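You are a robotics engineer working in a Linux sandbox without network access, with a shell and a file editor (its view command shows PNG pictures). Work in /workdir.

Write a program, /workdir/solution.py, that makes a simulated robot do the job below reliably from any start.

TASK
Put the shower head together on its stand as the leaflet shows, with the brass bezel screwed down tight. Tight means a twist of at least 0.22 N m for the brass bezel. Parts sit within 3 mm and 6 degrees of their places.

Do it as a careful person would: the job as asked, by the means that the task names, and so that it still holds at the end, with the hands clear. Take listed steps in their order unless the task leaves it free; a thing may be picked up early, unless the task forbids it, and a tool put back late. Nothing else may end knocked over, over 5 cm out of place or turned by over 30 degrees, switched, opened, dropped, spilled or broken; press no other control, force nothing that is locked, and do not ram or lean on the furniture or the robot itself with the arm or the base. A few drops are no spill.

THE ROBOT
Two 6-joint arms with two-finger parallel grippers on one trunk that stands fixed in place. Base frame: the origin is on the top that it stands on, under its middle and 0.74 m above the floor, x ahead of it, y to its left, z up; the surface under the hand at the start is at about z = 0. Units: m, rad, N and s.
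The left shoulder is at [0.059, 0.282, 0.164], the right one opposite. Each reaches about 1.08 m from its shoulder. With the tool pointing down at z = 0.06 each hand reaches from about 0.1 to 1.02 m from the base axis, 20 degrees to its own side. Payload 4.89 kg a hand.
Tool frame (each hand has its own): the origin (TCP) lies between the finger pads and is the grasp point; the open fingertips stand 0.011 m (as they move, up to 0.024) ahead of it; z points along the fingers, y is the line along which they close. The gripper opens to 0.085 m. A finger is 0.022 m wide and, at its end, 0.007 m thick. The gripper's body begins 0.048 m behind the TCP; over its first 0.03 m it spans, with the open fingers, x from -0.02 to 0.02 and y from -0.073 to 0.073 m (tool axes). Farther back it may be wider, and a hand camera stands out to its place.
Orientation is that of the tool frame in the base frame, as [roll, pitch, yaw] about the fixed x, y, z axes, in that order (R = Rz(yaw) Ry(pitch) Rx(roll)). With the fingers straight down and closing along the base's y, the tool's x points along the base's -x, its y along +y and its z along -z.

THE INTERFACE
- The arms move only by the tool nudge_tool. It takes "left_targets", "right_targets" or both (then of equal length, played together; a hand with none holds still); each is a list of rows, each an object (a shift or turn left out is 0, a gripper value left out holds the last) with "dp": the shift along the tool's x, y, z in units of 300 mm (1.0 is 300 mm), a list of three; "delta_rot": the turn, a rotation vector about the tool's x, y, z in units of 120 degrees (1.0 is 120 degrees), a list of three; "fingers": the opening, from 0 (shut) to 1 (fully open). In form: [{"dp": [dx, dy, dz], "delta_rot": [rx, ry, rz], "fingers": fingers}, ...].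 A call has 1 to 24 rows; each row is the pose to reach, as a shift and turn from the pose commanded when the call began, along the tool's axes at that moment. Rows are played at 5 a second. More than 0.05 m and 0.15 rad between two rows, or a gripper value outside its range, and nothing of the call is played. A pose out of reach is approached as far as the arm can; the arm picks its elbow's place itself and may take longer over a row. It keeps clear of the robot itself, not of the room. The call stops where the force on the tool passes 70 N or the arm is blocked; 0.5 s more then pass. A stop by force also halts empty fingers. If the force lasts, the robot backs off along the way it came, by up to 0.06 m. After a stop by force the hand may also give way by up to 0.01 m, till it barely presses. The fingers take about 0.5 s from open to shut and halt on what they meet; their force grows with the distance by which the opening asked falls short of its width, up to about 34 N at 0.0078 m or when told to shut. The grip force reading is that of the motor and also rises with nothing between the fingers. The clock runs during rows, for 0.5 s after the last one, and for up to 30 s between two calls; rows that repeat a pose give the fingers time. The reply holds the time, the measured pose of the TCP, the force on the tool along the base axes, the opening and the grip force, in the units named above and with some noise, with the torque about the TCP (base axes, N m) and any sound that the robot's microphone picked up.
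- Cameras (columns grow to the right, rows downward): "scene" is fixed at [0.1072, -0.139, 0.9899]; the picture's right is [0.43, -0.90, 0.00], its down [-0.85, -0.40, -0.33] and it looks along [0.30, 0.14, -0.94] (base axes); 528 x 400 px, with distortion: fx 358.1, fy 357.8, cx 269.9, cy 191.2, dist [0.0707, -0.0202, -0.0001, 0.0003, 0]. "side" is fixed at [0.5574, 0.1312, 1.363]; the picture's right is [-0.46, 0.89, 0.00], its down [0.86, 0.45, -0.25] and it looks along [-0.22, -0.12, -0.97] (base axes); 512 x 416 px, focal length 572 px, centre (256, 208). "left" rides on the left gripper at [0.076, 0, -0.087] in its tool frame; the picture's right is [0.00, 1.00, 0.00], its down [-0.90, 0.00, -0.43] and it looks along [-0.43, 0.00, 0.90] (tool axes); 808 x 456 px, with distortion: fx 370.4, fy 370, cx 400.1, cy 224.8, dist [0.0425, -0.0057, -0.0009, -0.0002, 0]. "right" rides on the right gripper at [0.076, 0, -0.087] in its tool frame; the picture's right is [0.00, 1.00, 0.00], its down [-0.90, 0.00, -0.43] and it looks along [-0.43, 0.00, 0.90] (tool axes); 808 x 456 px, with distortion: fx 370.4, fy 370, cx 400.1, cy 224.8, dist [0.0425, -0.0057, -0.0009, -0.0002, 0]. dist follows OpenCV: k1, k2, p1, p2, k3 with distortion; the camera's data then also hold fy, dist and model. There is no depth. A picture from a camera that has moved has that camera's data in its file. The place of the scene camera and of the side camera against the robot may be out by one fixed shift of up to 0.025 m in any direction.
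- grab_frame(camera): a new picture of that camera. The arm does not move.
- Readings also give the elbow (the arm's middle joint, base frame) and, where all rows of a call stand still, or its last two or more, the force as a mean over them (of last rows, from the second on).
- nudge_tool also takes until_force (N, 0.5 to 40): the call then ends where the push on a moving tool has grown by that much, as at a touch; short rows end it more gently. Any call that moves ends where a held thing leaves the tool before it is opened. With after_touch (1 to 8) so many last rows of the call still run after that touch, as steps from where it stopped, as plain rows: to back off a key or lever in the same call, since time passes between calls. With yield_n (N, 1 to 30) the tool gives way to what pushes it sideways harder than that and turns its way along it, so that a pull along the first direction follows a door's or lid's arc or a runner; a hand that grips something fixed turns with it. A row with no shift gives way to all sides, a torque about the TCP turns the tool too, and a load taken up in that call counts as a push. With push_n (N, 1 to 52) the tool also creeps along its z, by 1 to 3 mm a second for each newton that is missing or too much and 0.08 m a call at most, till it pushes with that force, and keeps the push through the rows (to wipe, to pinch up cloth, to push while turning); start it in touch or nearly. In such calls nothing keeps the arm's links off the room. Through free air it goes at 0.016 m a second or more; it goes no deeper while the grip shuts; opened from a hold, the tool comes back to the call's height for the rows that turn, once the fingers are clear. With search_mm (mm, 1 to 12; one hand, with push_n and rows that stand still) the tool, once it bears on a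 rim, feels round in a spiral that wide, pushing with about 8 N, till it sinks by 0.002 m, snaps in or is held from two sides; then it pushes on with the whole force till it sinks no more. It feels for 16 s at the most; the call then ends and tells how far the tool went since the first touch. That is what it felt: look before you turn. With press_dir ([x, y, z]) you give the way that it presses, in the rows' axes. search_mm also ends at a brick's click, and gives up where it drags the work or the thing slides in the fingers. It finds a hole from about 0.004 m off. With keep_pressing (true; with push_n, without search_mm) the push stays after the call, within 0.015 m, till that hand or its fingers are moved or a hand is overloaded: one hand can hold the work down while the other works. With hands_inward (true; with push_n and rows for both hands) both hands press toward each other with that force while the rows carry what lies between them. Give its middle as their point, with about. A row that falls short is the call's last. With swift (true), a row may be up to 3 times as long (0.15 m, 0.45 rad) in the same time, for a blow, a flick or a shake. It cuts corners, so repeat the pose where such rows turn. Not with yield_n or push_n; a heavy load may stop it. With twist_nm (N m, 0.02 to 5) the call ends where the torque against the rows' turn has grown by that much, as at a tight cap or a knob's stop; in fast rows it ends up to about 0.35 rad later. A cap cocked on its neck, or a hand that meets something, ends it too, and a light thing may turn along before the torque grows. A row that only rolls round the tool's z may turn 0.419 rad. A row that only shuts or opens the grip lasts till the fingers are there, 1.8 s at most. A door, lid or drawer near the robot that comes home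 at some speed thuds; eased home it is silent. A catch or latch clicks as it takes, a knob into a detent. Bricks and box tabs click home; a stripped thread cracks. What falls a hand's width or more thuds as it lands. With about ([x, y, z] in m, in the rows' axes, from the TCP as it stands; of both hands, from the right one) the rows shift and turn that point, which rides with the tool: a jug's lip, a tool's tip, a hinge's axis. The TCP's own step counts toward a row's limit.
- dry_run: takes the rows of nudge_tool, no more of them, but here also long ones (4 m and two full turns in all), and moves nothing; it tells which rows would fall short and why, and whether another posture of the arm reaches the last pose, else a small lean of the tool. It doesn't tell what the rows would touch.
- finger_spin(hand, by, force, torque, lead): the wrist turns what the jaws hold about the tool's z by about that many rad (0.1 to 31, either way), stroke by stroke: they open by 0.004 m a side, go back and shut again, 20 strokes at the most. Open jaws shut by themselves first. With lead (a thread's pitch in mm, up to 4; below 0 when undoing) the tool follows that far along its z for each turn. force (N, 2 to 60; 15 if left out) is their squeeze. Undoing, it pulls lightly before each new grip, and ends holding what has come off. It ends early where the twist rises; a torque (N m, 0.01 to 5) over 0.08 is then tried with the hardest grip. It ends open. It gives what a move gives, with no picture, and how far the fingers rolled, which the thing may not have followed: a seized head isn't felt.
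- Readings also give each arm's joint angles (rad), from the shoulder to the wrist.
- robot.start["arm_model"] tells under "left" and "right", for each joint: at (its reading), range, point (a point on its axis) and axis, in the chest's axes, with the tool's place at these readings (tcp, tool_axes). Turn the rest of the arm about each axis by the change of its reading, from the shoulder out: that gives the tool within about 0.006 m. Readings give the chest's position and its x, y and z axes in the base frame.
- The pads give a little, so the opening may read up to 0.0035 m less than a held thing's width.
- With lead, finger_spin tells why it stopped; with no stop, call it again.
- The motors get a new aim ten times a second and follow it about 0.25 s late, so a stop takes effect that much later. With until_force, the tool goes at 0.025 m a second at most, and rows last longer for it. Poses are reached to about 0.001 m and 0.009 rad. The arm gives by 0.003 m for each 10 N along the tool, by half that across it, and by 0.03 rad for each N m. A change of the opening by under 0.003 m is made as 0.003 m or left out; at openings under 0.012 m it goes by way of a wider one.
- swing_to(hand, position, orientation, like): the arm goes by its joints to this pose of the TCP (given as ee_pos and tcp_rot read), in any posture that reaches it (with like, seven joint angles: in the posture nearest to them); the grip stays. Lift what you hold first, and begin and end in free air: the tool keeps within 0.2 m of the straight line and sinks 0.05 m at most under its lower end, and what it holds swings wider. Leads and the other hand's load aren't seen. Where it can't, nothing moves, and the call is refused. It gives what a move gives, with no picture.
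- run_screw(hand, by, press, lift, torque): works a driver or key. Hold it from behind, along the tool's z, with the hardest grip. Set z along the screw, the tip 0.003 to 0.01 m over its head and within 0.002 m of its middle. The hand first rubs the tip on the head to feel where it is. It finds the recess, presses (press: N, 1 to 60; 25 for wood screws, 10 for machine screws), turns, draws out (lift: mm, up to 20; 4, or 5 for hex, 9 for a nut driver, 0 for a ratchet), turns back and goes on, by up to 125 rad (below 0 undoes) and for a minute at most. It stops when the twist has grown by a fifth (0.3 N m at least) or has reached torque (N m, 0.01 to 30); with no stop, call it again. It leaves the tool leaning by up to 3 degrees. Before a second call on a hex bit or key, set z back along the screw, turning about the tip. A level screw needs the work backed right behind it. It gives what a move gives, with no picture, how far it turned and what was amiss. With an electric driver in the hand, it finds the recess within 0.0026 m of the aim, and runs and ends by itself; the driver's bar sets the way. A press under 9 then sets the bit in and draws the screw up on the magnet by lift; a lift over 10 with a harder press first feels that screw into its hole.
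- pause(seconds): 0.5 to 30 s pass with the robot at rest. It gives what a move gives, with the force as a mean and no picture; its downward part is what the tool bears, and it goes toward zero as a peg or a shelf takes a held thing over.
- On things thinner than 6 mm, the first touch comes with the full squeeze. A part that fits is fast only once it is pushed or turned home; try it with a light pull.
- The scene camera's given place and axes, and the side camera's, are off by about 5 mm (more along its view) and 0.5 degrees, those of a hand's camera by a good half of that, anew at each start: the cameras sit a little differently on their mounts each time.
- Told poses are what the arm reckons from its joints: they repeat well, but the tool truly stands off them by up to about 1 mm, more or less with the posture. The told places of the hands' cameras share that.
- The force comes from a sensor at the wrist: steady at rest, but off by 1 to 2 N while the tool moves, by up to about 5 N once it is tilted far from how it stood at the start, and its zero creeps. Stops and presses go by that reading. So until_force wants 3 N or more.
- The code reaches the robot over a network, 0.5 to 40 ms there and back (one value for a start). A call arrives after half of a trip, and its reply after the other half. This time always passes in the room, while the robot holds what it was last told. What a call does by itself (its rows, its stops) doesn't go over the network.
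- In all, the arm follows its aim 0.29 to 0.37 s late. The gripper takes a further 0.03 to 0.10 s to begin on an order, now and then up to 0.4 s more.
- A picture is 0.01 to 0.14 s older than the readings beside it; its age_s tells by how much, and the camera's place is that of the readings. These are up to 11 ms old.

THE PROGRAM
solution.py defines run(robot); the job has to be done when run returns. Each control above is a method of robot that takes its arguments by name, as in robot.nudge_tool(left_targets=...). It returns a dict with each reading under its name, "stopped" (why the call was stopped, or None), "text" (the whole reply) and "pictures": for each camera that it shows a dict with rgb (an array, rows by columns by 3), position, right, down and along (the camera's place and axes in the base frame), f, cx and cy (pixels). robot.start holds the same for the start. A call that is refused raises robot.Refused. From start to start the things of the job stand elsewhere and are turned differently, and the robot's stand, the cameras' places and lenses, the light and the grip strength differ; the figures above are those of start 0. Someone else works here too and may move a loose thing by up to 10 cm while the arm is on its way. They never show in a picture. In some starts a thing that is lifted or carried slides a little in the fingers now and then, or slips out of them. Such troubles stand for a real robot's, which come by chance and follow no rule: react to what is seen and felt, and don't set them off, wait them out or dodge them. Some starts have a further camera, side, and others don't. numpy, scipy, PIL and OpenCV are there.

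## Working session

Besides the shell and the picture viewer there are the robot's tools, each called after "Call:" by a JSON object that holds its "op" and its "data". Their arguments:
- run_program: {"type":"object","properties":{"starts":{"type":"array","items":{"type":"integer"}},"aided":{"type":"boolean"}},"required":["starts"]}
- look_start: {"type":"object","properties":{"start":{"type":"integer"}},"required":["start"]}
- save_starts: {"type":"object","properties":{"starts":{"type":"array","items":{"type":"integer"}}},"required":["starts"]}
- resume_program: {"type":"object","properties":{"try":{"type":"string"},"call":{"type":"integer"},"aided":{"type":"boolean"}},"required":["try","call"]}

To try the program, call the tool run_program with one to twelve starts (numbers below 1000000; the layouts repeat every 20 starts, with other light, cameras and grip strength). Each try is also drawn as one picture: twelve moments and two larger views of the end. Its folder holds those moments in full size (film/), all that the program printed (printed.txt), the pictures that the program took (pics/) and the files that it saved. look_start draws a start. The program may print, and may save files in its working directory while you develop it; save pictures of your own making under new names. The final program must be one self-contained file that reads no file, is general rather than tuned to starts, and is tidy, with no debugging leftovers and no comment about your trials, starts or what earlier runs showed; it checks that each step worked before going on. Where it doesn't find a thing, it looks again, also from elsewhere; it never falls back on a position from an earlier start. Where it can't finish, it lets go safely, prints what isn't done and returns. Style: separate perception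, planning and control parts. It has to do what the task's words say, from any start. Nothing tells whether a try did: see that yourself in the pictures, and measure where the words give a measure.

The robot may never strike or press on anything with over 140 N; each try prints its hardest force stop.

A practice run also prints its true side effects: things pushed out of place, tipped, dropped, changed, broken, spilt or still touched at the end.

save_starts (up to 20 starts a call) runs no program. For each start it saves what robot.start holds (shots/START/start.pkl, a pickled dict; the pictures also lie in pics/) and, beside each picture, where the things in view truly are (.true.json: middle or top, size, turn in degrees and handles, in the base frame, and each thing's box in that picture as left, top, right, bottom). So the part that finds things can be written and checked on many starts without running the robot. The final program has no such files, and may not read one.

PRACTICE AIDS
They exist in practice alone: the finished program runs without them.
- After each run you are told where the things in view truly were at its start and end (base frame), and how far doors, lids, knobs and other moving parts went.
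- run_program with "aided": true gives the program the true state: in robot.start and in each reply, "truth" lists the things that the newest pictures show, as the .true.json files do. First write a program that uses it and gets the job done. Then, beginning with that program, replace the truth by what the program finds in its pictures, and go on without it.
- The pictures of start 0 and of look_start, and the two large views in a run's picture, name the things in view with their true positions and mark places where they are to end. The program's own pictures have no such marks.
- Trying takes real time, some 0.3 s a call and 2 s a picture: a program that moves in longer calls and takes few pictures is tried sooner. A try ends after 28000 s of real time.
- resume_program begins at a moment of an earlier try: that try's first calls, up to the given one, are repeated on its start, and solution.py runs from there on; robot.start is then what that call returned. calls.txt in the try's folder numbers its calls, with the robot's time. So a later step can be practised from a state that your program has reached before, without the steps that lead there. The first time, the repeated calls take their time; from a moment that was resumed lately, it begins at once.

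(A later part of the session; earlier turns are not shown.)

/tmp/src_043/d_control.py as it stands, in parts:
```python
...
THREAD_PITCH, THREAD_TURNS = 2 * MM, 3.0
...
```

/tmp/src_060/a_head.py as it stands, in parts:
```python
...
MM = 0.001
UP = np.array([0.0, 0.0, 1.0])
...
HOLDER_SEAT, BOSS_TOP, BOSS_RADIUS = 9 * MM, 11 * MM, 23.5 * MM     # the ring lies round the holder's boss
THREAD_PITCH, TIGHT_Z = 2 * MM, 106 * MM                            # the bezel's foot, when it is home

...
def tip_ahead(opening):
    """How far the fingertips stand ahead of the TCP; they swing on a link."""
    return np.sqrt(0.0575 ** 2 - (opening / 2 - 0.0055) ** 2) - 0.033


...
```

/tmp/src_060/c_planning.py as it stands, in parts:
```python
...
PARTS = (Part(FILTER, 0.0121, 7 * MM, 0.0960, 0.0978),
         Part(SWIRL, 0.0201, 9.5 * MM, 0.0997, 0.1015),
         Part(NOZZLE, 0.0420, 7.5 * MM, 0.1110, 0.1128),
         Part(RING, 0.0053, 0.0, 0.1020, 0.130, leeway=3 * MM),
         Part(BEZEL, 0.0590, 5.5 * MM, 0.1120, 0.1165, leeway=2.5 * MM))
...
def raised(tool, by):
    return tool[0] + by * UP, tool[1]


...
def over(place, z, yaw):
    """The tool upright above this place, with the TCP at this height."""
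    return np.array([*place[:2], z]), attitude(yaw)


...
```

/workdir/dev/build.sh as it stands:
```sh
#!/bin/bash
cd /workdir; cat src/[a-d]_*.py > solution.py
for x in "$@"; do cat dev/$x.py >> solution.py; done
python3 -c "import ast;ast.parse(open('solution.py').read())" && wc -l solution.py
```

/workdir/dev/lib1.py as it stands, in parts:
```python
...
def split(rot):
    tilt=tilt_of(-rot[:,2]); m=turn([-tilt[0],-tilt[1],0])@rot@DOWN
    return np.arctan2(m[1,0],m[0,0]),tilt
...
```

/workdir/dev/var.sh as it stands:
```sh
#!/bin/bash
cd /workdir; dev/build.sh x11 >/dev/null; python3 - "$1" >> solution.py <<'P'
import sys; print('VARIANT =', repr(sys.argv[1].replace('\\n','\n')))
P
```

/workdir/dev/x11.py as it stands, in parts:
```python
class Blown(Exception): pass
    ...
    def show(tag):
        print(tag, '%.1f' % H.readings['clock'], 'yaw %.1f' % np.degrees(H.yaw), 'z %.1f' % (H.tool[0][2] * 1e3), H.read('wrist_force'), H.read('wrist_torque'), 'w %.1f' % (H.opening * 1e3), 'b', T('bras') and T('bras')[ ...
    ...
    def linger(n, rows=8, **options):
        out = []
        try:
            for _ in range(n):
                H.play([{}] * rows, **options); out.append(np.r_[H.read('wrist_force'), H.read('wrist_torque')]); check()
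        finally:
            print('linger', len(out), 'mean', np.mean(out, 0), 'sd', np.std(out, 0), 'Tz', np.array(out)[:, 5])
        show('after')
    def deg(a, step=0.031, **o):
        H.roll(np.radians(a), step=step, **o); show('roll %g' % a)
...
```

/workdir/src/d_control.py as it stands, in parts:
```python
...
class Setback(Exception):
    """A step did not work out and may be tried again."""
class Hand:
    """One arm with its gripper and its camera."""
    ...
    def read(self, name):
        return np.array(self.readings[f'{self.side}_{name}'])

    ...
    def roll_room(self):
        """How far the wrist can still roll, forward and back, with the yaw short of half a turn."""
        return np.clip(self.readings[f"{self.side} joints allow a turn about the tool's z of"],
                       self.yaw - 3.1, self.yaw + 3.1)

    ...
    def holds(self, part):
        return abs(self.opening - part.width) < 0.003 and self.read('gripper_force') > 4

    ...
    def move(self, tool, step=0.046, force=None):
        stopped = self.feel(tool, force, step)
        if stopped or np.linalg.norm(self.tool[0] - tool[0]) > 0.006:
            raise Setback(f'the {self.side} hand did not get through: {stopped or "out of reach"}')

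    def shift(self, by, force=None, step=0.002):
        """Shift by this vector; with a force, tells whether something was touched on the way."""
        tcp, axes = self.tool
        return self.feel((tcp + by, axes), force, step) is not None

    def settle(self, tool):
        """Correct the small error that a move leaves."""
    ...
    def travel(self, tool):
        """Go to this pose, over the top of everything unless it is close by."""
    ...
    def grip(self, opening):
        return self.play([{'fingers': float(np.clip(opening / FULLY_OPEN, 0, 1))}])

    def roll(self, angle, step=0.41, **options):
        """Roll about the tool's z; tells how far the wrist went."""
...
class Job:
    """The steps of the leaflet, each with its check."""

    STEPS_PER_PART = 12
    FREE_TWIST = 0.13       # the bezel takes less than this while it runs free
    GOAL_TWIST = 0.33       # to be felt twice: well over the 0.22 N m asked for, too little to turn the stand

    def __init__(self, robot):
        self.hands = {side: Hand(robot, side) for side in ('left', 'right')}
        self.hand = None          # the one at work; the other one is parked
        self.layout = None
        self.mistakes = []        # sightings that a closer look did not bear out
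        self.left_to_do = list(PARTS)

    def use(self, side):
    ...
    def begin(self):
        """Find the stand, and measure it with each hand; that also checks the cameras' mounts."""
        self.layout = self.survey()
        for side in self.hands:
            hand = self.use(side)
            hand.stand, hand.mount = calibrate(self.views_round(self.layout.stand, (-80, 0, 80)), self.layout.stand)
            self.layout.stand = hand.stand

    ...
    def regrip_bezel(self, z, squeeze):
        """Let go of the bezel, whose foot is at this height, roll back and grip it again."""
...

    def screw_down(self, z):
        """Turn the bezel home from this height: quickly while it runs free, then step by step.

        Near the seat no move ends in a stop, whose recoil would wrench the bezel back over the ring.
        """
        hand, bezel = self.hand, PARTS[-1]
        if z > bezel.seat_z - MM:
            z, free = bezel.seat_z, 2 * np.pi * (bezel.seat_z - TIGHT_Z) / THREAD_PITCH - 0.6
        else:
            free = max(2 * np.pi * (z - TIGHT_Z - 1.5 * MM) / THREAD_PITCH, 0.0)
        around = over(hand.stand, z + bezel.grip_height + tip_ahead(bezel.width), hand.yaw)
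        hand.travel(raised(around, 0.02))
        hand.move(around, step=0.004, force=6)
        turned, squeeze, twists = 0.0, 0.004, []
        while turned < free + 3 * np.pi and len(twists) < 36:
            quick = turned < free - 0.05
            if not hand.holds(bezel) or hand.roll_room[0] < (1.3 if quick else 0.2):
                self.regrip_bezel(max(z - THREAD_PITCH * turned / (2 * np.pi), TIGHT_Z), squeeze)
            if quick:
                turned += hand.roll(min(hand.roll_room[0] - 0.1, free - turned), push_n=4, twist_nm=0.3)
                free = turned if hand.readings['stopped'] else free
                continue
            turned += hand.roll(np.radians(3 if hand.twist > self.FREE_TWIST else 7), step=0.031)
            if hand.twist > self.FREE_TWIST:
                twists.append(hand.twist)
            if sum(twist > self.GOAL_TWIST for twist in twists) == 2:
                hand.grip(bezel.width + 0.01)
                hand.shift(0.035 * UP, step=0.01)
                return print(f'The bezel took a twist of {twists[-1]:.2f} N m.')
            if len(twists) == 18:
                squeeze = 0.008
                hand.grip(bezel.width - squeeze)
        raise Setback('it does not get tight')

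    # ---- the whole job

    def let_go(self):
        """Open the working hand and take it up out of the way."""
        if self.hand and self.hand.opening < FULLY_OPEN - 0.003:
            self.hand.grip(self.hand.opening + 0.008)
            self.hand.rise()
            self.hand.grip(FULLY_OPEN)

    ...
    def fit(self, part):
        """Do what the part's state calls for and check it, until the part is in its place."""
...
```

Call:
{"op": "resume_program", "data": {"try": "062_start137", "call": 156, "aided": true}}

```text
start 137: the program ran to its end; ended at 217 s after 2 calls; force stops 0; side effects: none; picture: runs/073_start137/film.png
truly, at the start (base frame, m): filter screen middle [0.233, 0.171, 0.019], turned 115.0 degrees; swirl insert middle [0.361, 0.111, 0.018], turned 131.0 degrees; nozzle plate middle [0.485, 0.072, 0.018], turned 178.0 degrees; sealing ring middle [0.315, -0.24, 0.021], turned -90.0 degrees; brass bezel middle [0.495, -0.069, 0.018], turned 176.0 degrees; shower head leaflet middle [0.656, -0.072, 0.133], turned -94.0 degrees
truly, at the end (base frame, m): filter screen middle [0.233, 0.171, 0.019], turned 115.0 degrees; swirl insert middle [0.361, 0.111, 0.018], turned 131.0 degrees; nozzle plate middle [0.335, -0.036, 0.118], turned 180.0 degrees; sealing ring middle [0.335, -0.035, 0.104], turned -85.0 degrees; brass bezel middle [0.335, -0.035, 0.113], turned 164.0 degrees; shower head shell middle [0.335, -0.035, 0.062], turned -90.0 degrees; shower head board middle [0.37, -0.035, 0.011], turned -90.0 degrees; shower head leaflet middle [0.656, -0.072, 0.133], turned -94.0 degrees
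start 214.7 yaw -23.5 z 129.7 [2.9 1.8 2. ] [ 0.12 -0.09  0.03] w 59.5 b 177.0 real 0
fast 216.0 yaw -52.4 z 128.8 [0.3 0.  0.4] [ 0.03 -0.06 -0.12] w 58.8 b 164.0 real 7
['clock: 216.0', "right joints allow a turn about the tool's z of: [1.396, -4.538]", 'stopped in row 4 (right hand): the torque grew by the amount asked; the commanded pose is now the measured one']
g 217.1 yaw -51.8 z 128.8 [-0.6 -0.3  0.4] [ 0.03 -0.09  0.  ] w 69.6 b 164.0 real 10
```

```bash
cd /workdir; cp -r src /tmp/src_073; grep -h "roll<screw_down" runs/06[0]*/printed.txt runs/050*/printed.txt runs/047*/printed.txt | grep push_n | grep -c stopped;  grep -h "roll<screw_down" runs/06[0]*/printed.txt runs/050*/printed.txt runs/047*/printed.txt | grep -c push_n; grep -h "roll<screw_down" runs/0[456]*/printed.txt | grep push_n | grep stopped | cut -c1-250 | head
python3 - <<'E'
s=open('/workdir/src/d_control.py').read()
a=s.index("    def screw_down(self, z):"); b=s.index("    # ---- the whole job")
s=s[:a]+'''    def screw_down(self, z):
        """Turn the bezel home from this height: fast while it runs free, then until the twist ends a stroke.

        The grip is light enough to slip rather than harm the thread, and opens as soon as the bezel is tight.
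        """
        hand, bezel = self.hand, PARTS[-1]
        z, doubt = (bezel.seat_z, 0.3 * MM) if z > bezel.seat_z - MM else (z, 1.5 * MM)
        around = over(hand.stand, z + bezel.grip_height + tip_ahead(bezel.width), hand.yaw)
        hand.travel(raised(around, 0.02))
        hand.move(around, step=0.004, force=6)
        rise, resisted = THREAD_PITCH / (2 * np.pi), False
        while z > TIGHT_Z - doubt - THREAD_PITCH:
            free = 0.0 if resisted else (z - TIGHT_Z - doubt) / rise
            if not hand.holds(bezel) or hand.roll_room[0] < 2.2:
                self.regrip_bezel(max(z, TIGHT_Z), squeeze=0.005 if z > TIGHT_Z - doubt else 0.008)
            room, twist = hand.roll_room[0] - 0.1, max(self.GOAL_TWIST - hand.twist, 0.1)
            if free > 0.1:
                z -= rise * hand.roll(min(room, free), push_n=4, twist_nm=twist)
                resisted = hand.readings['stopped'] is not None
                continue
            z -= rise * max(hand.roll(room, step=0.2, twist_nm=twist), 0.5)
            if 'torque' in (hand.readings['stopped'] or ''):
                hand.grip(bezel.width + 0.01)
                hand.shift(0.035 * UP, step=0.01)
                return print(f'The bezel resisted a twist of {self.GOAL_TWIST} N m.')
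        raise Setback('it does not get tight')

'''+s[b:]
s=s.replace('''    FREE_TWIST = 0.13       # the bezel takes less than this while it runs free
    GOAL_TWIST = 0.33       # to be felt twice: well over the 0.22 N m asked for, too little to turn the stand
''','''    GOAL_TWIST = 0.35       # well over the 0.22 N m asked for, too little to turn the stand
''')
open('/workdir/src/d_control.py','w').write(s)
E
cat > dev/x14.py <<'E'

class Blown(Exception): pass
def run(robot):
    import time, traceback, sys
    np.set_printoptions(precision=2, suppress=True, linewidth=220)
    job = Job(robot); t0 = time.time(); log = []; state = {}
    def T(k): return None if job.hand is None else next((t for t in job.hand.readings.get('truth') or [] if t['name'][:4] == k), None)
    play = Hand.play
    def checked(self, rows, **options):
        stopped = play(self, rows, **options); ring, bez = T('seal'), T('bras')
        if 'tag' in state and ring and bez:
            log.append('%s h%.1f b%s w%.1f T%.2f F%s dt%.1f n%d %s %s' % (state['tag'], np.degrees(self.yaw), bez['yaw'], self.opening * 1e3, self.twist, self.read('wrist_force'), self.readings['clock'] - state.get('clock', 0), len(rows), options, (stopped or '')[:60])); state['clock'] = self.readings['clock']
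            if abs(ring['centre'][2] - 0.104) > 0.0015 or np.linalg.norm(np.subtract(ring['centre'], bez['centre'])[:2]) > 0.0035 or 'stops so far' in self.readings['text']:
                print('EVT EVENT', state['tag'], ring['centre'], ring['tilt'], bez['centre'], [l for l in self.readings['text'].split('\n') if 'stops so far' in l]); print('\n'.join(log[-6:])); raise Blown
        return stopped
    Hand.play = checked; screw = Job.screw_down
    def screwing(self, z):
        state['tag'] = 'first'; state['b0'] = T('bras')['yaw']; screw(self, z); raise StopIteration
    Job.screw_down = screwing
    try:
        try:
            job.begin(); del job.left_to_do[:2]
            while job.left_to_do: job.fit(job.left_to_do[0]); job.left_to_do.pop(0)
        except StopIteration: pass
        H = job.hand; tight = T('bras')['yaw']
        print('\n'.join(l for l in log if 'twist_nm' in l)); print('EVT begin b0', state['b0'], 'tight', tight, 'real %.0f' % (time.time() - t0), flush=True)
        def regrip(yaw, tip, squeeze):
            pose = over(H.stand, tip + tip_ahead(0.059), yaw); H.move(pose); H.move(pose); H.grip(0.059 - squeeze)
        def behind(): return (T('bras')['yaw'] - tight + 60) % 360 - 60
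        state['tag'] = 'undo'; regrip(0.0, 0.111, 0.008); H.roll(-0.7, step=0.2); state['tag'] = 'measure'; out = []
        H.roll(np.radians(behind() - 9), step=0.1)
        for _ in range(22):
            H.roll(np.radians(2)); out.append('%+d:%.2f' % (behind(), H.twist))
            if behind() <= 0: break
        print('EVT law', ' '.join(out)); H.grip(0.069)
    except Blown: pass
    except Exception: traceback.print_exc(file=sys.stdout)
    print('\n' * 3000)
E
dev/build.sh x14
```

```text
0
136
1288 solution.py
```

Call:
{"op": "run_program", "data": {"starts": [132,135,137,138,124,125,146,147,148,149,150,151], "aided": true}}

```text
start 132: the program ran to its end; ended at 231 s after 166 calls; force stops 0; side effects: none; picture: runs/074_start132/film.png
truly, at the start (base frame, m): filter screen middle [0.189, 0.088, 0.019], turned 78.0 degrees; swirl insert middle [0.379, 0.022, 0.018], turned 63.0 degrees; nozzle plate middle [0.38, -0.119, 0.018], turned 29.0 degrees; sealing ring middle [0.215, -0.29, 0.021], turned -90.0 degrees; brass bezel middle [0.225, -0.21, 0.018], turned -74.0 degrees; shower head leaflet middle [0.554, -0.05, 0.133], turned -85.0 degrees
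truly, at the end (base frame, m): filter screen middle [0.189, 0.088, 0.019], turned 78.0 degrees; swirl insert middle [0.379, 0.022, 0.018], turned 63.0 degrees; nozzle plate middle [0.235, -0.085, 0.118], turned 30.0 degrees; sealing ring middle [0.236, -0.086, 0.104], turned -91.0 degrees; brass bezel middle [0.235, -0.085, 0.113], turned -80.0 degrees; shower head shell middle [0.235, -0.085, 0.062], turned -90.0 degrees; shower head board middle [0.27, -0.085, 0.011], turned -90.0 degrees; shower head leaflet middle [0.554, -0.05, 0.133], turned -85.0 degrees

start 135: the program ran to its end; ended at 341 s after 233 calls; force stops 0; side effects: none; picture: runs/074_start135/film.png
truly, at the start (base frame, m): filter screen middle [0.263, 0.18, 0.019], turned -141.0 degrees; swirl insert middle [0.445, 0.189, 0.018], turned 3.0 degrees; nozzle plate middle [0.407, -0.019, 0.018], turned 156.0 degrees; sealing ring middle [0.265, -0.14, 0.021], turned -90.0 degrees; brass bezel middle [0.426, -0.139, 0.018], turned 79.0 degrees; shower head leaflet middle [0.603, 0.037, 0.133], turned -86.0 degrees
truly, at the end (base frame, m): filter screen middle [0.263, 0.18, 0.019], turned -141.0 degrees; swirl insert middle [0.445, 0.189, 0.018], turned 3.0 degrees; nozzle plate middle [0.285, 0.066, 0.118], turned 156.0 degrees; sealing ring middle [0.286, 0.065, 0.104], turned -92.0 degrees; brass bezel middle [0.285, 0.065, 0.113], turned 72.0 degrees; shower head shell middle [0.285, 0.065, 0.062], turned -90.0 degrees; shower head board middle [0.32, 0.065, 0.011], turned -90.0 degrees; shower head leaflet middle [0.603, 0.037, 0.133], turned -86.0 degrees

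start 137: the program ran to its end; ended at 239 s after 173 calls; force stops 0; side effects: none; picture: runs/074_start137/film.png
truly, at the start (base frame, m): filter screen middle [0.233, 0.171, 0.019], turned 115.0 degrees; swirl insert middle [0.361, 0.111, 0.018], turned 131.0 degrees; nozzle plate middle [0.485, 0.072, 0.018], turned 178.0 degrees; sealing ring middle [0.315, -0.24, 0.021], turned -90.0 degrees; brass bezel middle [0.495, -0.069, 0.018], turned 176.0 degrees; shower head leaflet middle [0.656, -0.072, 0.133], turned -94.0 degrees
truly, at the end (base frame, m): filter screen middle [0.233, 0.171, 0.019], turned 115.0 degrees; swirl insert middle [0.361, 0.111, 0.018], turned 131.0 degrees; nozzle plate middle [0.335, -0.036, 0.118], turned 179.0 degrees; sealing ring middle [0.335, -0.035, 0.104], turned -83.0 degrees; brass bezel middle [0.335, -0.035, 0.113], turned 169.0 degrees; shower head shell middle [0.335, -0.035, 0.062], turned -90.0 degrees; shower head board middle [0.37, -0.035, 0.011], turned -90.0 degrees; shower head leaflet middle [0.656, -0.072, 0.133], turned -94.0 degrees

start 138: the program ran to its end; ended at 236 s after 159 calls; force stops 0; side effects: none; picture: runs/074_start138/film.png
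truly, at the start (base frame, m): filter screen middle [0.306, 0.357, 0.015], turned -168.0 degrees; swirl insert middle [0.506, -0.098, 0.018], turned 59.0 degrees; nozzle plate middle [0.474, 0.164, 0.018], turned 69.0 degrees; sealing ring middle [0.315, -0.14, 0.021], turned -90.0 degrees; brass bezel middle [0.493, 0.006, 0.018], turned 74.0 degrees; shower head leaflet middle [0.669, 0.087, 0.133], turned -88.0 degrees; shower head board middle [0.37, 0.065, 0.011], turned -90.0 degrees; shower head shell middle [0.335, 0.065, 0.062], turned -90.0 degrees
truly, at the end (base frame, m): filter screen middle [0.306, 0.358, 0.015], turned -168.0 degrees; swirl insert middle [0.506, -0.098, 0.018], turned 59.0 degrees; nozzle plate middle [0.335, 0.065, 0.118], turned 67.0 degrees; sealing ring middle [0.335, 0.065, 0.104], turned -92.0 degrees; brass bezel middle [0.335, 0.065, 0.113], turned 68.0 degrees; shower head shell middle [0.335, 0.065, 0.062], turned -90.0 degrees; shower head board middle [0.37, 0.065, 0.011], turned -90.0 degrees; shower head leaflet middle [0.669, 0.087, 0.133], turned -88.0 degrees

start 124: the program ran to its end; ended at 230 s after 165 calls; force stops 0; side effects: none; picture: runs/074_start124/film.png
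truly, at the start (base frame, m): filter screen middle [0.268, 0.19, 0.019], turned 76.0 degrees; swirl insert middle [0.496, -0.047, 0.018], turned 43.0 degrees; nozzle plate middle [0.406, 0.207, 0.018], turned -21.0 degrees; sealing ring middle [0.315, -0.19, 0.021], turned -90.0 degrees; brass bezel middle [0.49, -0.159, 0.018], turned 122.0 degrees; shower head leaflet middle [0.657, -0.024, 0.133], turned -91.0 degrees; shower head shell middle [0.335, 0.015, 0.062], turned -90.0 degrees; shower head board middle [0.37, 0.015, 0.011], turned -90.0 degrees
truly, at the end (base frame, m): filter screen middle [0.268, 0.19, 0.019], turned 76.0 degrees; swirl insert middle [0.496, -0.047, 0.018], turned 43.0 degrees; nozzle plate middle [0.335, 0.016, 0.118], turned -21.0 degrees; sealing ring middle [0.336, 0.015, 0.104], turned -91.0 degrees; brass bezel middle [0.335, 0.015, 0.113], turned 117.0 degrees; shower head shell middle [0.335, 0.015, 0.062], turned -90.0 degrees; shower head board middle [0.37, 0.015, 0.011], turned -90.0 degrees; shower head leaflet middle [0.657, -0.024, 0.133], turned -91.0 degrees

start 125: the program ran to its end; ended at 232 s after 155 calls; force stops 0; side effects: none; picture: runs/074_start125/film.png
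truly, at the start (base frame, m): filter screen middle [0.264, 0.188, 0.019], turned -32.0 degrees; swirl insert middle [0.494, 0.076, 0.018], turned -18.0 degrees; nozzle plate middle [0.404, 0.175, 0.018], turned 171.0 degrees; sealing ring middle [0.315, -0.24, 0.021], turned -90.0 degrees; brass bezel middle [0.41, -0.249, 0.018], turned 99.0 degrees; shower head leaflet middle [0.657, -0.046, 0.133], turned -92.0 degrees; shower head shell middle [0.335, -0.035, 0.062], turned -90.0 degrees; shower head board middle [0.37, -0.035, 0.011], turned -90.0 degrees
truly, at the end (base frame, m): filter screen middle [0.264, 0.188, 0.019], turned -32.0 degrees; swirl insert middle [0.494, 0.076, 0.018], turned -18.0 degrees; nozzle plate middle [0.335, -0.035, 0.118], turned 170.0 degrees; sealing ring middle [0.336, -0.036, 0.104], turned -93.0 degrees; brass bezel middle [0.335, -0.035, 0.113], turned 92.0 degrees; shower head shell middle [0.335, -0.035, 0.062], turned -90.0 degrees; shower head board middle [0.37, -0.035, 0.011], turned -90.0 degrees; shower head leaflet middle [0.657, -0.046, 0.133], turned -92.0 degrees

start 146: the program ran to its end; ended at 353 s after 240 calls; force stops 0; side effects: none; picture: runs/074_start146/film.png
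truly, at the start (base frame, m): filter screen middle [0.234, 0.138, 0.019], turned 143.0 degrees; swirl insert middle [0.509, -0.002, 0.018], turned -170.0 degrees; nozzle plate middle [0.356, 0.202, 0.018], turned -118.0 degrees; sealing ring middle [0.315, -0.19, 0.021], turned -90.0 degrees; brass bezel middle [0.432, -0.152, 0.018], turned 165.0 degrees; shower head leaflet middle [0.666, 0.031, 0.133], turned -90.0 degrees; shower head shell middle [0.335, 0.015, 0.062], turned -90.0 degrees; shower head board middle [0.37, 0.015, 0.011], turned -90.0 degrees
truly, at the end (base frame, m): filter screen middle [0.234, 0.138, 0.019], turned 143.0 degrees; swirl insert middle [0.509, -0.002, 0.018], turned -170.0 degrees; nozzle plate middle [0.335, 0.015, 0.118], turned -119.0 degrees; sealing ring middle [0.335, 0.015, 0.104], turned -88.0 degrees; brass bezel middle [0.335, 0.015, 0.113], turned 155.0 degrees; shower head shell middle [0.335, 0.015, 0.062], turned -90.0 degrees; shower head board middle [0.37, 0.015, 0.011], turned -90.0 degrees; shower head leaflet middle [0.666, 0.031, 0.133], turned -90.0 degrees

start 147: the program ran to its end; ended at 221 s after 143 calls; force stops 0; side effects: sh bezel is still touched; picture: runs/074_start147/film.png
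truly, at the start (base frame, m): filter screen middle [0.226, 0.061, 0.019], turned -77.0 degrees; swirl insert middle [0.494, 0.018, 0.018], turned 27.0 degrees; nozzle plate middle [0.346, 0.148, 0.018], turned 150.0 degrees; sealing ring middle [0.315, -0.19, 0.021], turned -90.0 degrees; brass bezel middle [0.467, -0.127, 0.018], turned -97.0 degrees; shower head leaflet middle [0.65, -0.093, 0.133], turned -91.0 degrees; shower head shell middle [0.335, 0.015, 0.062], turned -90.0 degrees; shower head board middle [0.37, 0.015, 0.011], turned -90.0 degrees
truly, at the end (base frame, m): filter screen middle [0.211, 0.064, 0.015], turned -78.0 degrees; swirl insert middle [0.496, 0.024, 0.018], turned 26.0 degrees; nozzle plate middle [0.334, 0.016, 0.118], turned 153.0 degrees; sealing ring middle [0.325, 0.023, 0.104], turned -75.0 degrees; brass bezel middle [0.334, 0.016, 0.113], turned -107.0 degrees; shower head shell middle [0.334, 0.016, 0.062], turned -74.0 degrees; shower head board middle [0.374, 0.028, 0.011], turned -89.0 degrees; shower head leaflet middle [0.65, -0.093, 0.133], turned -91.0 degrees

start 148: the program ran to its end; ended at 352 s after 233 calls; force stops 0; side effects: none; picture: runs/074_start148/film.png
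truly, at the start (base frame, m): filter screen middle [0.252, -0.149, 0.019], turned 34.0 degrees; swirl insert middle [0.453, -0.065, 0.018], turned 154.0 degrees; nozzle plate middle [0.485, 0.035, 0.018], turned -178.0 degrees; sealing ring middle [0.315, -0.24, 0.021], turned -90.0 degrees; brass bezel middle [0.444, -0.227, 0.018], turned 14.0 degrees; shower head leaflet middle [0.636, 0.001, 0.133], turned -90.0 degrees; shower head shell middle [0.335, -0.035, 0.062], turned -90.0 degrees; shower head board middle [0.37, -0.035, 0.011], turned -90.0 degrees
truly, at the end (base frame, m): filter screen middle [0.252, -0.149, 0.019], turned 34.0 degrees; swirl insert middle [0.453, -0.065, 0.018], turned 154.0 degrees; nozzle plate middle [0.335, -0.035, 0.119], turned -179.0 degrees; sealing ring middle [0.335, -0.035, 0.104], turned -82.0 degrees; brass bezel middle [0.335, -0.035, 0.113], turned 2.0 degrees; shower head shell middle [0.335, -0.035, 0.062], turned -90.0 degrees; shower head board middle [0.37, -0.035, 0.011], turned -90.0 degrees; shower head leaflet middle [0.636, 0.001, 0.133], turned -90.0 degrees

start 149: the program ran to its end; ended at 308 s after 202 calls; force stops 0; side effects: none; picture: runs/074_start149/film.png
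truly, at the start (base frame, m): filter screen middle [0.242, 0.027, 0.019], turned -16.0 degrees; swirl insert middle [0.452, -0.047, 0.018], turned 53.0 degrees; nozzle plate middle [0.471, -0.243, 0.018], turned -137.0 degrees; sealing ring middle [0.315, -0.29, 0.021], turned -90.0 degrees; brass bezel middle [0.35, -0.21, 0.018], turned 179.0 degrees; shower head leaflet middle [0.661, -0.006, 0.133], turned -87.0 degrees; shower head shell middle [0.335, -0.085, 0.062], turned -90.0 degrees; shower head board middle [0.37, -0.085, 0.011], turned -90.0 degrees
truly, at the end (base frame, m): filter screen middle [0.242, 0.027, 0.019], turned -16.0 degrees; swirl insert middle [0.452, -0.047, 0.018], turned 53.0 degrees; nozzle plate middle [0.336, -0.085, 0.118], turned -142.0 degrees; sealing ring middle [0.335, -0.084, 0.104], turned -92.0 degrees; brass bezel middle [0.335, -0.085, 0.113], turned 174.0 degrees; shower head shell middle [0.335, -0.085, 0.062], turned -90.0 degrees; shower head board middle [0.37, -0.085, 0.011], turned -90.0 degrees; shower head leaflet middle [0.661, -0.006, 0.133], turned -87.0 degrees

start 150: the program ran to its end; ended at 243 s after 178 calls; force stops 0; side effects: none; picture: runs/074_start150/film.png
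truly, at the start (base frame, m): filter screen middle [0.259, 0.234, 0.019], turned 100.0 degrees; swirl insert middle [0.392, -0.136, 0.018], turned -96.0 degrees; nozzle plate middle [0.405, 0.208, 0.018], turned -64.0 degrees; sealing ring middle [0.265, -0.14, 0.021], turned -90.0 degrees; brass bezel middle [0.448, 0.021, 0.018], turned -14.0 degrees; shower head leaflet middle [0.604, 0.082, 0.133], turned -90.0 degrees
truly, at the end (base frame, m): filter screen middle [0.259, 0.234, 0.019], turned 100.0 degrees; swirl insert middle [0.392, -0.136, 0.018], turned -96.0 degrees; nozzle plate middle [0.285, 0.065, 0.118], turned -63.0 degrees; sealing ring middle [0.285, 0.064, 0.104], turned -91.0 degrees; brass bezel middle [0.285, 0.065, 0.113], turned -21.0 degrees; shower head shell middle [0.285, 0.065, 0.062], turned -90.0 degrees; shower head board middle [0.32, 0.065, 0.011], turned -90.0 degrees; shower head leaflet middle [0.604, 0.082, 0.133], turned -90.0 degrees

start 151: the program ran to its end; ended at 230 s after 170 calls; force stops 0; side effects: none; picture: runs/074_start151/film.png
truly, at the start (base frame, m): filter screen middle [0.121, -0.03, 0.019], turned 146.0 degrees; swirl insert middle [0.356, -0.22, 0.018], turned 18.0 degrees; nozzle plate middle [0.289, 0.121, 0.018], turned -168.0 degrees; sealing ring middle [0.215, -0.29, 0.021], turned -90.0 degrees; brass bezel middle [0.34, -0.3, 0.018], turned -90.0 degrees; shower head leaflet middle [0.553, -0.064, 0.133], turned -85.0 degrees
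truly, at the end (base frame, m): filter screen middle [0.121, -0.03, 0.019], turned 146.0 degrees; swirl insert middle [0.356, -0.22, 0.018], turned 18.0 degrees; nozzle plate middle [0.235, -0.085, 0.118], turned -168.0 degrees; sealing ring middle [0.236, -0.084, 0.104], turned -90.0 degrees; brass bezel middle [0.235, -0.085, 0.113], turned -96.0 degrees; shower head shell middle [0.235, -0.085, 0.062], turned -90.0 degrees; shower head board middle [0.27, -0.085, 0.011], turned -90.0 degrees; shower head leaflet middle [0.553, -0.064, 0.133], turned -85.0 degrees
```

```bash
cd /workdir; grep -v '^$' runs/074_start147/printed.txt | cut -c1-220; for f in runs/074*; do echo $f; grep -v '^$' $f/printed.txt | grep -v "push_n\|resisted" | cut -c1-170; done
```

```text
The bezel resisted a twist of 0.35 N m.
first h-118.2 b-20.0 w58.7 T0.04 F[ 2.3 -2.7  2.7] dt3.8 n13 {'push_n': 4, 'twist_nm': 0.35} 
first h-127.8 b45.0 w59.2 T0.03 F[ 1.9 -3.5  5.7] dt3.7 n13 {'push_n': 4, 'twist_nm': 0.37} 
first h-118.0 b119.0 w58.5 T0.03 F[ 1.6 -3.2  2.7] dt3.6 n13 {'push_n': 4, 'twist_nm': 0.35} 
first h3.6 b-44.0 w59.5 T0.02 F[ 1.1 -3.9  4.7] dt2.4 n7 {'push_n': 4, 'twist_nm': 0.35} 
first h-71.8 b-102.0 w58.7 T-0.13 F[ 0.7 -0.4 -0.1] dt2.3 n11 {'twist_nm': 0.32999999999999996} stopped in row 8 (right hand): the torque grew by the amount
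EVT begin b0 -98.0 tight -102.0 real 425
EVT EVENT undo [0.325, 0.023, 0.104] 1 [0.334, 0.016, 0.113] []
first h-71.1 b-102.0 w69.5 T-0.01 F[ 0.  -0.4 -0.3] dt1.1 n1 {} 
first h-71.1 b-102.0 w69.5 T-0.01 F[ 0.2 -0.5 -0.8] dt1.5 n4 {} 
undo h-0.2 b-102.0 w69.5 T0.02 F[-0.4 -0.2  0.4] dt2.5 n9 {} 
undo h0.2 b-102.0 w69.5 T0.02 F[-0.2 -0.2 -0.1] dt0.9 n1 {} 
undo h-0.2 b-102.0 w58.5 T-0.22 F[ 1.7 -3.7  0.8] dt1.7 n1 {} 
undo h39.5 b-107.0 w58.5 T-0.37 F[-2.9  1.6  0.6] dt1.5 n4 {} 
runs/074_start124
first h-58.7 b117.0 w59.5 T-0.27 F[-0.4  0.3  0.1] dt1.9 n11 {'twist_nm': 0.24} stopped in row 8 (right hand): the torque grew by the amount
EVT begin b0 123.0 tight 117.0 real 415
EVT law +8:0.03 +6:0.20 +4:0.31 +3:0.42 +2:0.34 +2:0.29 +2:0.48 +1:0.66 +0:0.79
runs/074_start125
first h-39.6 b92.0 w59.2 T-0.52 F[0.1 0.1 0. ] dt2.0 n14 {'twist_nm': 0.31} stopped in row 8 (right hand): the torque grew by the amount
EVT begin b0 99.0 tight 92.0 real 409
EVT law +7:-0.03 +5:0.07 +3:0.41 +2:0.48 +2:0.67 +2:0.56 +1:0.33 +1:0.29 +1:0.66 +0:0.84
runs/074_start132
first h-47.2 b-80.0 w58.7 T-0.15 F[ 2.5  0.5 -1.1] dt2.2 n13 {'twist_nm': 0.31} stopped in row 9 (right hand): the torque grew by the amount
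EVT begin b0 -74.0 tight -80.0 real 407
EVT law +7:0.06 +5:0.15 +4:0.21 +2:0.49 +1:0.66 +0:0.83
runs/074_start135
brass bezel: the right hand did not get through: stopped in row 5 (right hand): the held thing left the tool; the commanded pose is now the measured one
first h104.0 b72.0 w58.8 T-0.19 F[-1.   0.7  0.1] dt2.0 n24 {'twist_nm': 0.38} stopped in row 8 (right hand): the torque grew by the amount
EVT begin b0 78.0 tight 72.0 real 524
EVT law +7:0.10 +5:0.09 +4:0.22 +2:0.45 +2:0.32 +2:0.33 +2:0.42 +1:0.66 +0:0.85
runs/074_start137
first h-44.6 b169.0 w58.4 T-0.40 F[0.7 0.7 0.2] dt2.1 n14 {'twist_nm': 0.31} stopped in row 8 (right hand): the torque grew by the amount
EVT begin b0 176.0 tight 169.0 real 449
EVT law +7:0.03 +9:0.08 +7:0.09 +5:0.26 +3:0.43 +2:0.53 +0:0.63
runs/074_start138
first h98.9 b68.0 w58.9 T-0.12 F[-0.2 -0.5 -0.9] dt2.0 n24 {'twist_nm': 0.33999999999999997} stopped in row 8 (right hand): the torque grew by the amount
EVT begin b0 75.0 tight 68.0 real 439
EVT law +0:0.37
runs/074_start146
brass bezel: the right hand did not get through: stopped in row 5 (right hand): the held thing left the tool; the commanded pose is now the measured one
brass bezel: the right hand did not get through: stopped in row 4 (right hand): the held thing left the tool; the commanded pose is now the measured one
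brass bezel: the right hand did not get through: stopped in row 5 (right hand): the held thing left the tool; the commanded pose is now the measured one
brass bezel: it is no longer where it was seen
first h95.5 b155.0 w58.8 T-0.07 F[0.  0.4 0.4] dt2.1 n24 {'twist_nm': 0.33999999999999997} stopped in row 8 (right hand): the torque grew by the amount
EVT begin b0 161.0 tight 155.0 real 590
EVT law +8:0.10 +6:0.19 +4:0.18 +2:0.44 +1:0.58 +0:0.73
runs/074_start147
first h-71.8 b-102.0 w58.7 T-0.13 F[ 0.7 -0.4 -0.1] dt2.3 n11 {'twist_nm': 0.32999999999999996} stopped in row 8 (right hand): the torque grew by the amount
EVT begin b0 -98.0 tight -102.0 real 425
EVT EVENT undo [0.325, 0.023, 0.104] 1 [0.334, 0.016, 0.113] []
first h-71.1 b-102.0 w69.5 T-0.01 F[ 0.  -0.4 -0.3] dt1.1 n1 {} 
first h-71.1 b-102.0 w69.5 T-0.01 F[ 0.2 -0.5 -0.8] dt1.5 n4 {} 
undo h-0.2 b-102.0 w69.5 T0.02 F[-0.4 -0.2  0.4] dt2.5 n9 {} 
undo h0.2 b-102.0 w69.5 T0.02 F[-0.2 -0.2 -0.1] dt0.9 n1 {} 
undo h-0.2 b-102.0 w58.5 T-0.22 F[ 1.7 -3.7  0.8] dt1.7 n1 {} 
undo h39.5 b-107.0 w58.5 T-0.37 F[-2.9  1.6  0.6] dt1.5 n4 {} 
runs/074_start148
brass bezel: the right hand did not get through: stopped in row 4 (right hand): the held thing left the tool; the commanded pose is now the measured one
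brass bezel: it is no longer where it was seen
first h-54.4 b2.0 w58.5 T0.00 F[-0.2  0.8 -0.2] dt2.2 n14 {'twist_nm': 0.31} stopped in row 9 (right hand): the torque grew by the amount
EVT begin b0 12.0 tight 2.0 real 577
EVT law +8:-0.03 +6:-0.05 +4:0.04 +2:0.04 +0:-0.03
runs/074_start149
first h-42.2 b174.0 w58.8 T-0.08 F[-0.4  0.2  1.6] dt2.0 n14 {'twist_nm': 0.31999999999999995} stopped in row 8 (right hand): the torque grew by the amount
EVT begin b0 179.0 tight 174.0 real 517
EVT law +0:0.50
runs/074_start150
first h102.4 b-21.0 w58.3 T-0.20 F[-0.4 -0.5  0.5] dt2.0 n24 {'twist_nm': 0.32999999999999996} stopped in row 8 (right hand): the torque grew by the amount
EVT begin b0 -14.0 tight -21.0 real 414
EVT law +7:0.21 +5:0.21 +4:0.28 +2:0.41 +1:0.67 +1:0.60 +1:0.38 +1:0.37 +1:0.47 +1:0.79 +0:0.96
runs/074_start151
first h-39.9 b-96.0 w58.3 T-0.16 F[-0.4  0.1  0.1] dt2.0 n13 {'twist_nm': 0.31} stopped in row 8 (right hand): the torque grew by the amount
EVT begin b0 -89.0 tight -96.0 real 427
EVT law +8:0.10 +6:0.26 +4:0.38 +3:0.50 +1:0.74 +0:0.91
```

```bash
cd /workdir; grep -v '^$' runs/074_start148/printed.txt | cut -c1-200; tail -24 runs/074_start148/calls.txt
```

```text
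brass bezel: the right hand did not get through: stopped in row 4 (right hand): the held thing left the tool; the commanded pose is now the measured one
brass bezel: it is no longer where it was seen
The bezel resisted a twist of 0.35 N m.
first h-127.8 b78.0 w59.6 T0.04 F[-0.4  0.1  3.5] dt3.6 n13 {'push_n': 4, 'twist_nm': 0.31999999999999995} 
first h-128.0 b144.0 w59.6 T0.03 F[3.  1.2 2.6] dt3.6 n13 {'push_n': 4, 'twist_nm': 0.33999999999999997} 
first h-128.2 b-151.0 w59.6 T0.03 F[ 0.  -2.5  3.9] dt3.7 n13 {'push_n': 4, 'twist_nm': 0.33999999999999997} 
first h22.8 b66.0 w59.6 T0.04 F[2.2 3.4 2.3] dt2.2 n7 {'push_n': 4, 'twist_nm': 0.36} 
first h-54.4 b2.0 w58.5 T0.00 F[-0.2  0.8 -0.2] dt2.2 n14 {'twist_nm': 0.31} stopped in row 9 (right hand): the torque grew by the amount
EVT begin b0 12.0 tight 2.0 real 577
EVT law +8:-0.03 +6:-0.05 +4:0.04 +2:0.04 +0:-0.03
210 318.7 s nudge_tool
211 319.8 s nudge_tool
212 323.5 s nudge_tool
213 325.0 s nudge_tool
214 328.3 s nudge_tool
215 329.1 s nudge_tool
216 330.0 s nudge_tool
217 330.9 s nudge_tool
218 332.0 s nudge_tool
219 334.2 s nudge_tool
220 336.4 s nudge_tool
221 337.3 s nudge_tool
222 338.8 s nudge_tool
223 340.9 s nudge_tool
224 341.8 s nudge_tool
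225 343.6 s nudge_tool
226 345.0 s nudge_tool
227 346.9 s nudge_tool
228 347.8 s nudge_tool
229 348.7 s nudge_tool
230 349.6 s nudge_tool
231 350.5 s nudge_tool
232 351.4 s nudge_tool
233 352.4 s nudge_tool
```

```bash
cd /workdir; dev/var.sh "
def notes(): print([l[:300] for l in H.readings['text'].splitlines() if not l.startswith(('left', 'right', 'chest', 'clock'))][:6])
H.roll(H.roll_room[0] - 0.1, step=0.2, twist_nm=0.31); show('fast'); notes()
for _ in range(8): deg(3); notes()
deg(60, 0.1); notes(); deg(60, 0.1); notes()
"
```

```text
(no output)
```

Call:
{"op": "resume_program", "data": {"try": "074_start148", "call": 219, "aided": true}}

```text
start 148: the program ran to its end; ended at 351 s after 12 calls; force stops 0; side effects: none; picture: runs/075_start148/film.png
truly, at the start (base frame, m): filter screen middle [0.252, -0.149, 0.019], turned 34.0 degrees; swirl insert middle [0.453, -0.065, 0.018], turned 154.0 degrees; nozzle plate middle [0.485, 0.035, 0.018], turned -178.0 degrees; sealing ring middle [0.315, -0.24, 0.021], turned -90.0 degrees; brass bezel middle [0.444, -0.227, 0.018], turned 14.0 degrees; shower head leaflet middle [0.636, 0.001, 0.133], turned -90.0 degrees; shower head shell middle [0.335, -0.035, 0.062], turned -90.0 degrees; shower head board middle [0.37, -0.035, 0.011], turned -90.0 degrees
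truly, at the end (base frame, m): filter screen middle [0.252, -0.149, 0.019], turned 33.0 degrees; swirl insert middle [0.453, -0.065, 0.018], turned 154.0 degrees; nozzle plate middle [0.335, -0.035, 0.118], turned -179.0 degrees; sealing ring middle [0.335, -0.035, 0.104], turned -82.0 degrees; brass bezel middle [0.335, -0.035, 0.113], turned -10.0 degrees; shower head shell middle [0.335, -0.035, 0.062], turned -90.0 degrees; shower head board middle [0.37, -0.035, 0.011], turned -90.0 degrees; shower head leaflet middle [0.636, 0.001, 0.133], turned -90.0 degrees
start 334.2 yaw 22.8 z 130.9 [2.2 3.4 2.3] [-0.33 -0.2   0.04] w 59.6 b 66.0 real 0
fast 336.4 yaw -54.4 z 130.1 [-0.2  0.8 -0.2] [ 0.11 -0.4   0.  ] w 58.5 b 2.0 real 10
['stopped in row 9 (right hand): the torque grew by the amount asked; the commanded pose is now the measured one']
roll 3 337.5 yaw -56.5 z 130.0 [-0.3 -0.3  0.3] [ 0.21 -0.29  0.02] w 58.5 b 0.0 real 17
[]
roll 3 338.6 yaw -59.5 z 130.0 [-1.3 -0.7  2. ] [ 0.12 -0.31  0.15] w 58.5 b -3.0 real 24
[]
roll 3 339.7 yaw -62.1 z 129.9 [-1.1 -0.6  1.6] [ 0.01 -0.18  0.29] w 58.5 b -6.0 real 30
[]
roll 3 340.8 yaw -64.5 z 129.9 [-1.  -0.2  1.9] [-0.07 -0.08  0.55] w 58.5 b -8.0 real 36
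[]
roll 3 341.9 yaw -67.7 z 129.8 [-0.5  0.6  0. ] [-0.08 -0.08  0.49] w 58.8 b -9.0 real 41
[]
roll 3 343.0 yaw -70.9 z 130.0 [-0.2  0.3  0.2] [-0.07 -0.05  0.42] w 59.1 b -9.0 real 46
[]
roll 3 344.0 yaw -74.0 z 130.0 [ 0.   0.6 -0.3] [-0.06 -0.04  0.36] w 59.6 b -9.0 real 50
[]
roll 3 345.1 yaw -77.3 z 130.0 [-0.2  0.5  0.8] [-0.09 -0.01  0.33] w 59.6 b -9.0 real 54
[]
roll 60 348.7 yaw -136.8 z 130.3 [-3.3  2.7  0.1] [-0.15 -0.07  0.47] w 58.8 b -10.0 real 68
[]
roll 60 349.6 yaw -137.0 z 130.3 [-4.6  3.   0.3] [-0.25 -0.09  0.43] w 58.8 b -10.0 real 72
[]
g 351.1 yaw -137.0 z 130.2 [-0.4  1.1 -0.1] [-0.17 -0.08 -0.01] w 69.7 b -10.0 real 76
```

```bash
cd /workdir; cat > dev/v1.sh <<'E'
#!/bin/bash
# $1 tilt deg, $2 first step, $3 second step
/workdir/dev/var.sh "
H.grip(0.051); H.play([{'delta_rot': [$1 / 120, 0, 0]}], about=[0, 0, 0.0135]); show('tilt')
deg($2, 0.2); deg($3, 0.2); linger(11); print('UNTILT')
H.grip(0.069); p = over(np.array([0.3346, -0.0355]), 0.1297, H.yaw); H.move(p); H.settle(p); H.grip(0.051); linger(11)"
E
chmod +x dev/v1.sh; dev/v1.sh 3 6 6
```

```text
(no output)
```

Call:
{"op": "resume_program", "data": {"try": "062_start137", "call": 156, "aided": true}}

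```text
start 137: the program ran to its end; ended at 272 s after 30 calls; force stops 0; side effects: none; picture: runs/076_start137/film.png
truly, at the start (base frame, m): filter screen middle [0.233, 0.171, 0.019], turned 115.0 degrees; swirl insert middle [0.361, 0.111, 0.018], turned 131.0 degrees; nozzle plate middle [0.485, 0.072, 0.018], turned 178.0 degrees; sealing ring middle [0.315, -0.24, 0.021], turned -90.0 degrees; brass bezel middle [0.495, -0.069, 0.018], turned 176.0 degrees; shower head leaflet middle [0.656, -0.072, 0.133], turned -94.0 degrees
truly, at the end (base frame, m): filter screen middle [0.233, 0.171, 0.019], turned 115.0 degrees; swirl insert middle [0.361, 0.111, 0.018], turned 131.0 degrees; nozzle plate middle [0.335, -0.036, 0.118], turned 180.0 degrees; sealing ring middle [0.335, -0.035, 0.104], turned -85.0 degrees; brass bezel middle [0.335, -0.036, 0.113], turned 166.0 degrees; shower head shell middle [0.335, -0.036, 0.062], turned -90.0 degrees; shower head board middle [0.37, -0.035, 0.011], turned -90.0 degrees; shower head leaflet middle [0.656, -0.072, 0.133], turned -94.0 degrees
start 214.7 yaw -23.5 z 129.7 [2.9 1.8 2. ] [ 0.12 -0.09  0.03] w 59.5 b 177.0 real 0
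tilt 216.9 yaw -23.6 z 129.4 [2.1 1.7 1.3] [ 0.58 -0.34  0.03] w 59.5 b 177.0 real 8
roll 6 217.8 yaw -29.2 z 129.3 [ 0.  -0.4  2.7] [ 0.52 -0.37  0.15] w 59.5 b 172.0 real 12
roll 6 218.6 yaw -34.7 z 129.3 [4.6 2.8 0.1] [ 0.42 -0.28  0.47] w 59.5 b 166.0 real 16
linger 11 mean [ 3.04  3.25  0.87  0.17 -0.16  0.07] sd [0.92 1.01 1.7  0.3  0.25 0.04] Tz [0.16 0.05 0.12 0.   0.03 0.09 0.03 0.09 0.08 0.09 0.07]
after 243.0 yaw -35.4 z 128.2 [1.4 1.5 0. ] [ 0.6  -0.46  0.07] w 59.5 b 166.0 real 129
UNTILT
linger 11 mean [-0.25 -0.24  0.79 -0.03 -0.01  0.02] sd [1.26 1.18 0.96 0.34 0.27 0.05] Tz [-0.02  0.07 -0.05  0.04  0.04  0.01  0.06 -0.08  0.09  0.03  0.06]
after 271.0 yaw -35.3 z 129.8 [0.8 1.2 0.2] [-0.28  0.08  0.06] w 59.5 b 166.0 real 258
g 272.0 yaw -35.3 z 130.9 [-0.4 -0.1 -0.2] [ 0.   -0.06 -0.01] w 68.9 b 166.0 real 260
```

```bash
cd /workdir; python3 - <<'E'
s=open('/workdir/src/d_control.py').read()
a=s.index("    def screw_down(self, z):"); b=s.index("    # ---- the whole job")
s=s[:a]+'''    def screw_down(self, z):
        """Turn the bezel down from this height, in long strokes as far as it surely runs free, and tighten it."""
        hand, bezel = self.hand, PARTS[-1]
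        z, doubt = (bezel.seat_z, 0.2 * MM) if z > bezel.seat_z - MM else (z, 1.5 * MM)
        around = over(hand.stand, z + bezel.grip_height + tip_ahead(bezel.width), hand.yaw)
        hand.travel(raised(around, 0.02))
        hand.move(around, step=0.004, force=6)
        while (free := (z - TIGHT_Z - doubt) / THREAD_RISE) > 0.1:
            if not hand.holds(bezel) or hand.roll_room[0] < 1.3:
                self.regrip_bezel(z, squeeze=0.004)
            z -= THREAD_RISE * hand.roll(min(hand.roll_room[0] - 0.1, free), push_n=4, twist_nm=0.3)
            if hand.readings['stopped']:
                break
        self.tighten(z, 2 * doubt / THREAD_RISE + 2 * np.pi)

    def tighten(self, z, most):
        """Turn the bezel on in small steps, by this angle at the most, and let go as soon as it is tight."""
        hand, bezel, step = self.hand, PARTS[-1], np.radians(7)
        for count in range(int(most / step)):
            if not hand.holds(bezel) or hand.roll_room[0] < (0.3 if count else 1.6):
                self.regrip_bezel(max(z - THREAD_RISE * step * count, TIGHT_Z), squeeze=0.008)
            elif not count:
                hand.grip(bezel.width - 0.008)
            hand.roll(step * np.interp(hand.twist, (0.1, self.GOAL_TWIST), (1.0, 0.6)))
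            twist = hand.twist
            if twist > self.GOAL_TWIST:
                hand.grip(bezel.width + 0.01)
                hand.shift(0.035 * UP, step=0.01)
                return print(f'The bezel took a twist of {twist:.2f} N m.')
        raise Setback('it does not get tight')

'''+s[b:]
open('/workdir/src/d_control.py','w').write(s)
s=open('/workdir/src/a_head.py').read()
s=s.replace("THREAD_PITCH, TIGHT_Z = 2 * MM, 106 * MM                            # the bezel's foot, when it is home",
"THREAD_RISE = 2 * MM / (2 * np.pi)                                  # for each rad\nTIGHT_Z = 106 * MM                                                  # the bezel's foot, when it is home")
open('/workdir/src/a_head.py','w').write(s)
E
grep -n THREAD_PITCH src/*; python3 - <<'E'
s=open('/workdir/dev/x14.py').read()
s=s.replace("print('\\n'.join(l for l in log if 'twist_nm' in l));","print('\\n'.join(log[-7:-2]));")
a=s.index("        state['tag'] = 'undo'"); b=s.index("    except Blown: pass")
s=s[:a]+'''        for i in range(LOOPS):
            state['tag'] = 'undo'; regrip(np.radians(-20 + 7 * i), 0.111, 0.008); H.roll(-0.6 - 0.05 * i, step=0.2); H.grip(0.069)
            state['tag'] = 'again'; regrip(np.radians(40 + 5 * i), 0.1115, 0.004); n = len(log); job.tighten(0.106, 3)
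            print('CYC', i, 'end %+.0f' % behind(), ' '.join(l.split()[3] + l.split()[4] for l in log[n:-2]), flush=True)
'''+s[b:]+"LOOPS = 4\n"
open('/workdir/dev/x15.py','w').write(s)
E
dev/build.sh x15
```

```text
1292 solution.py
```

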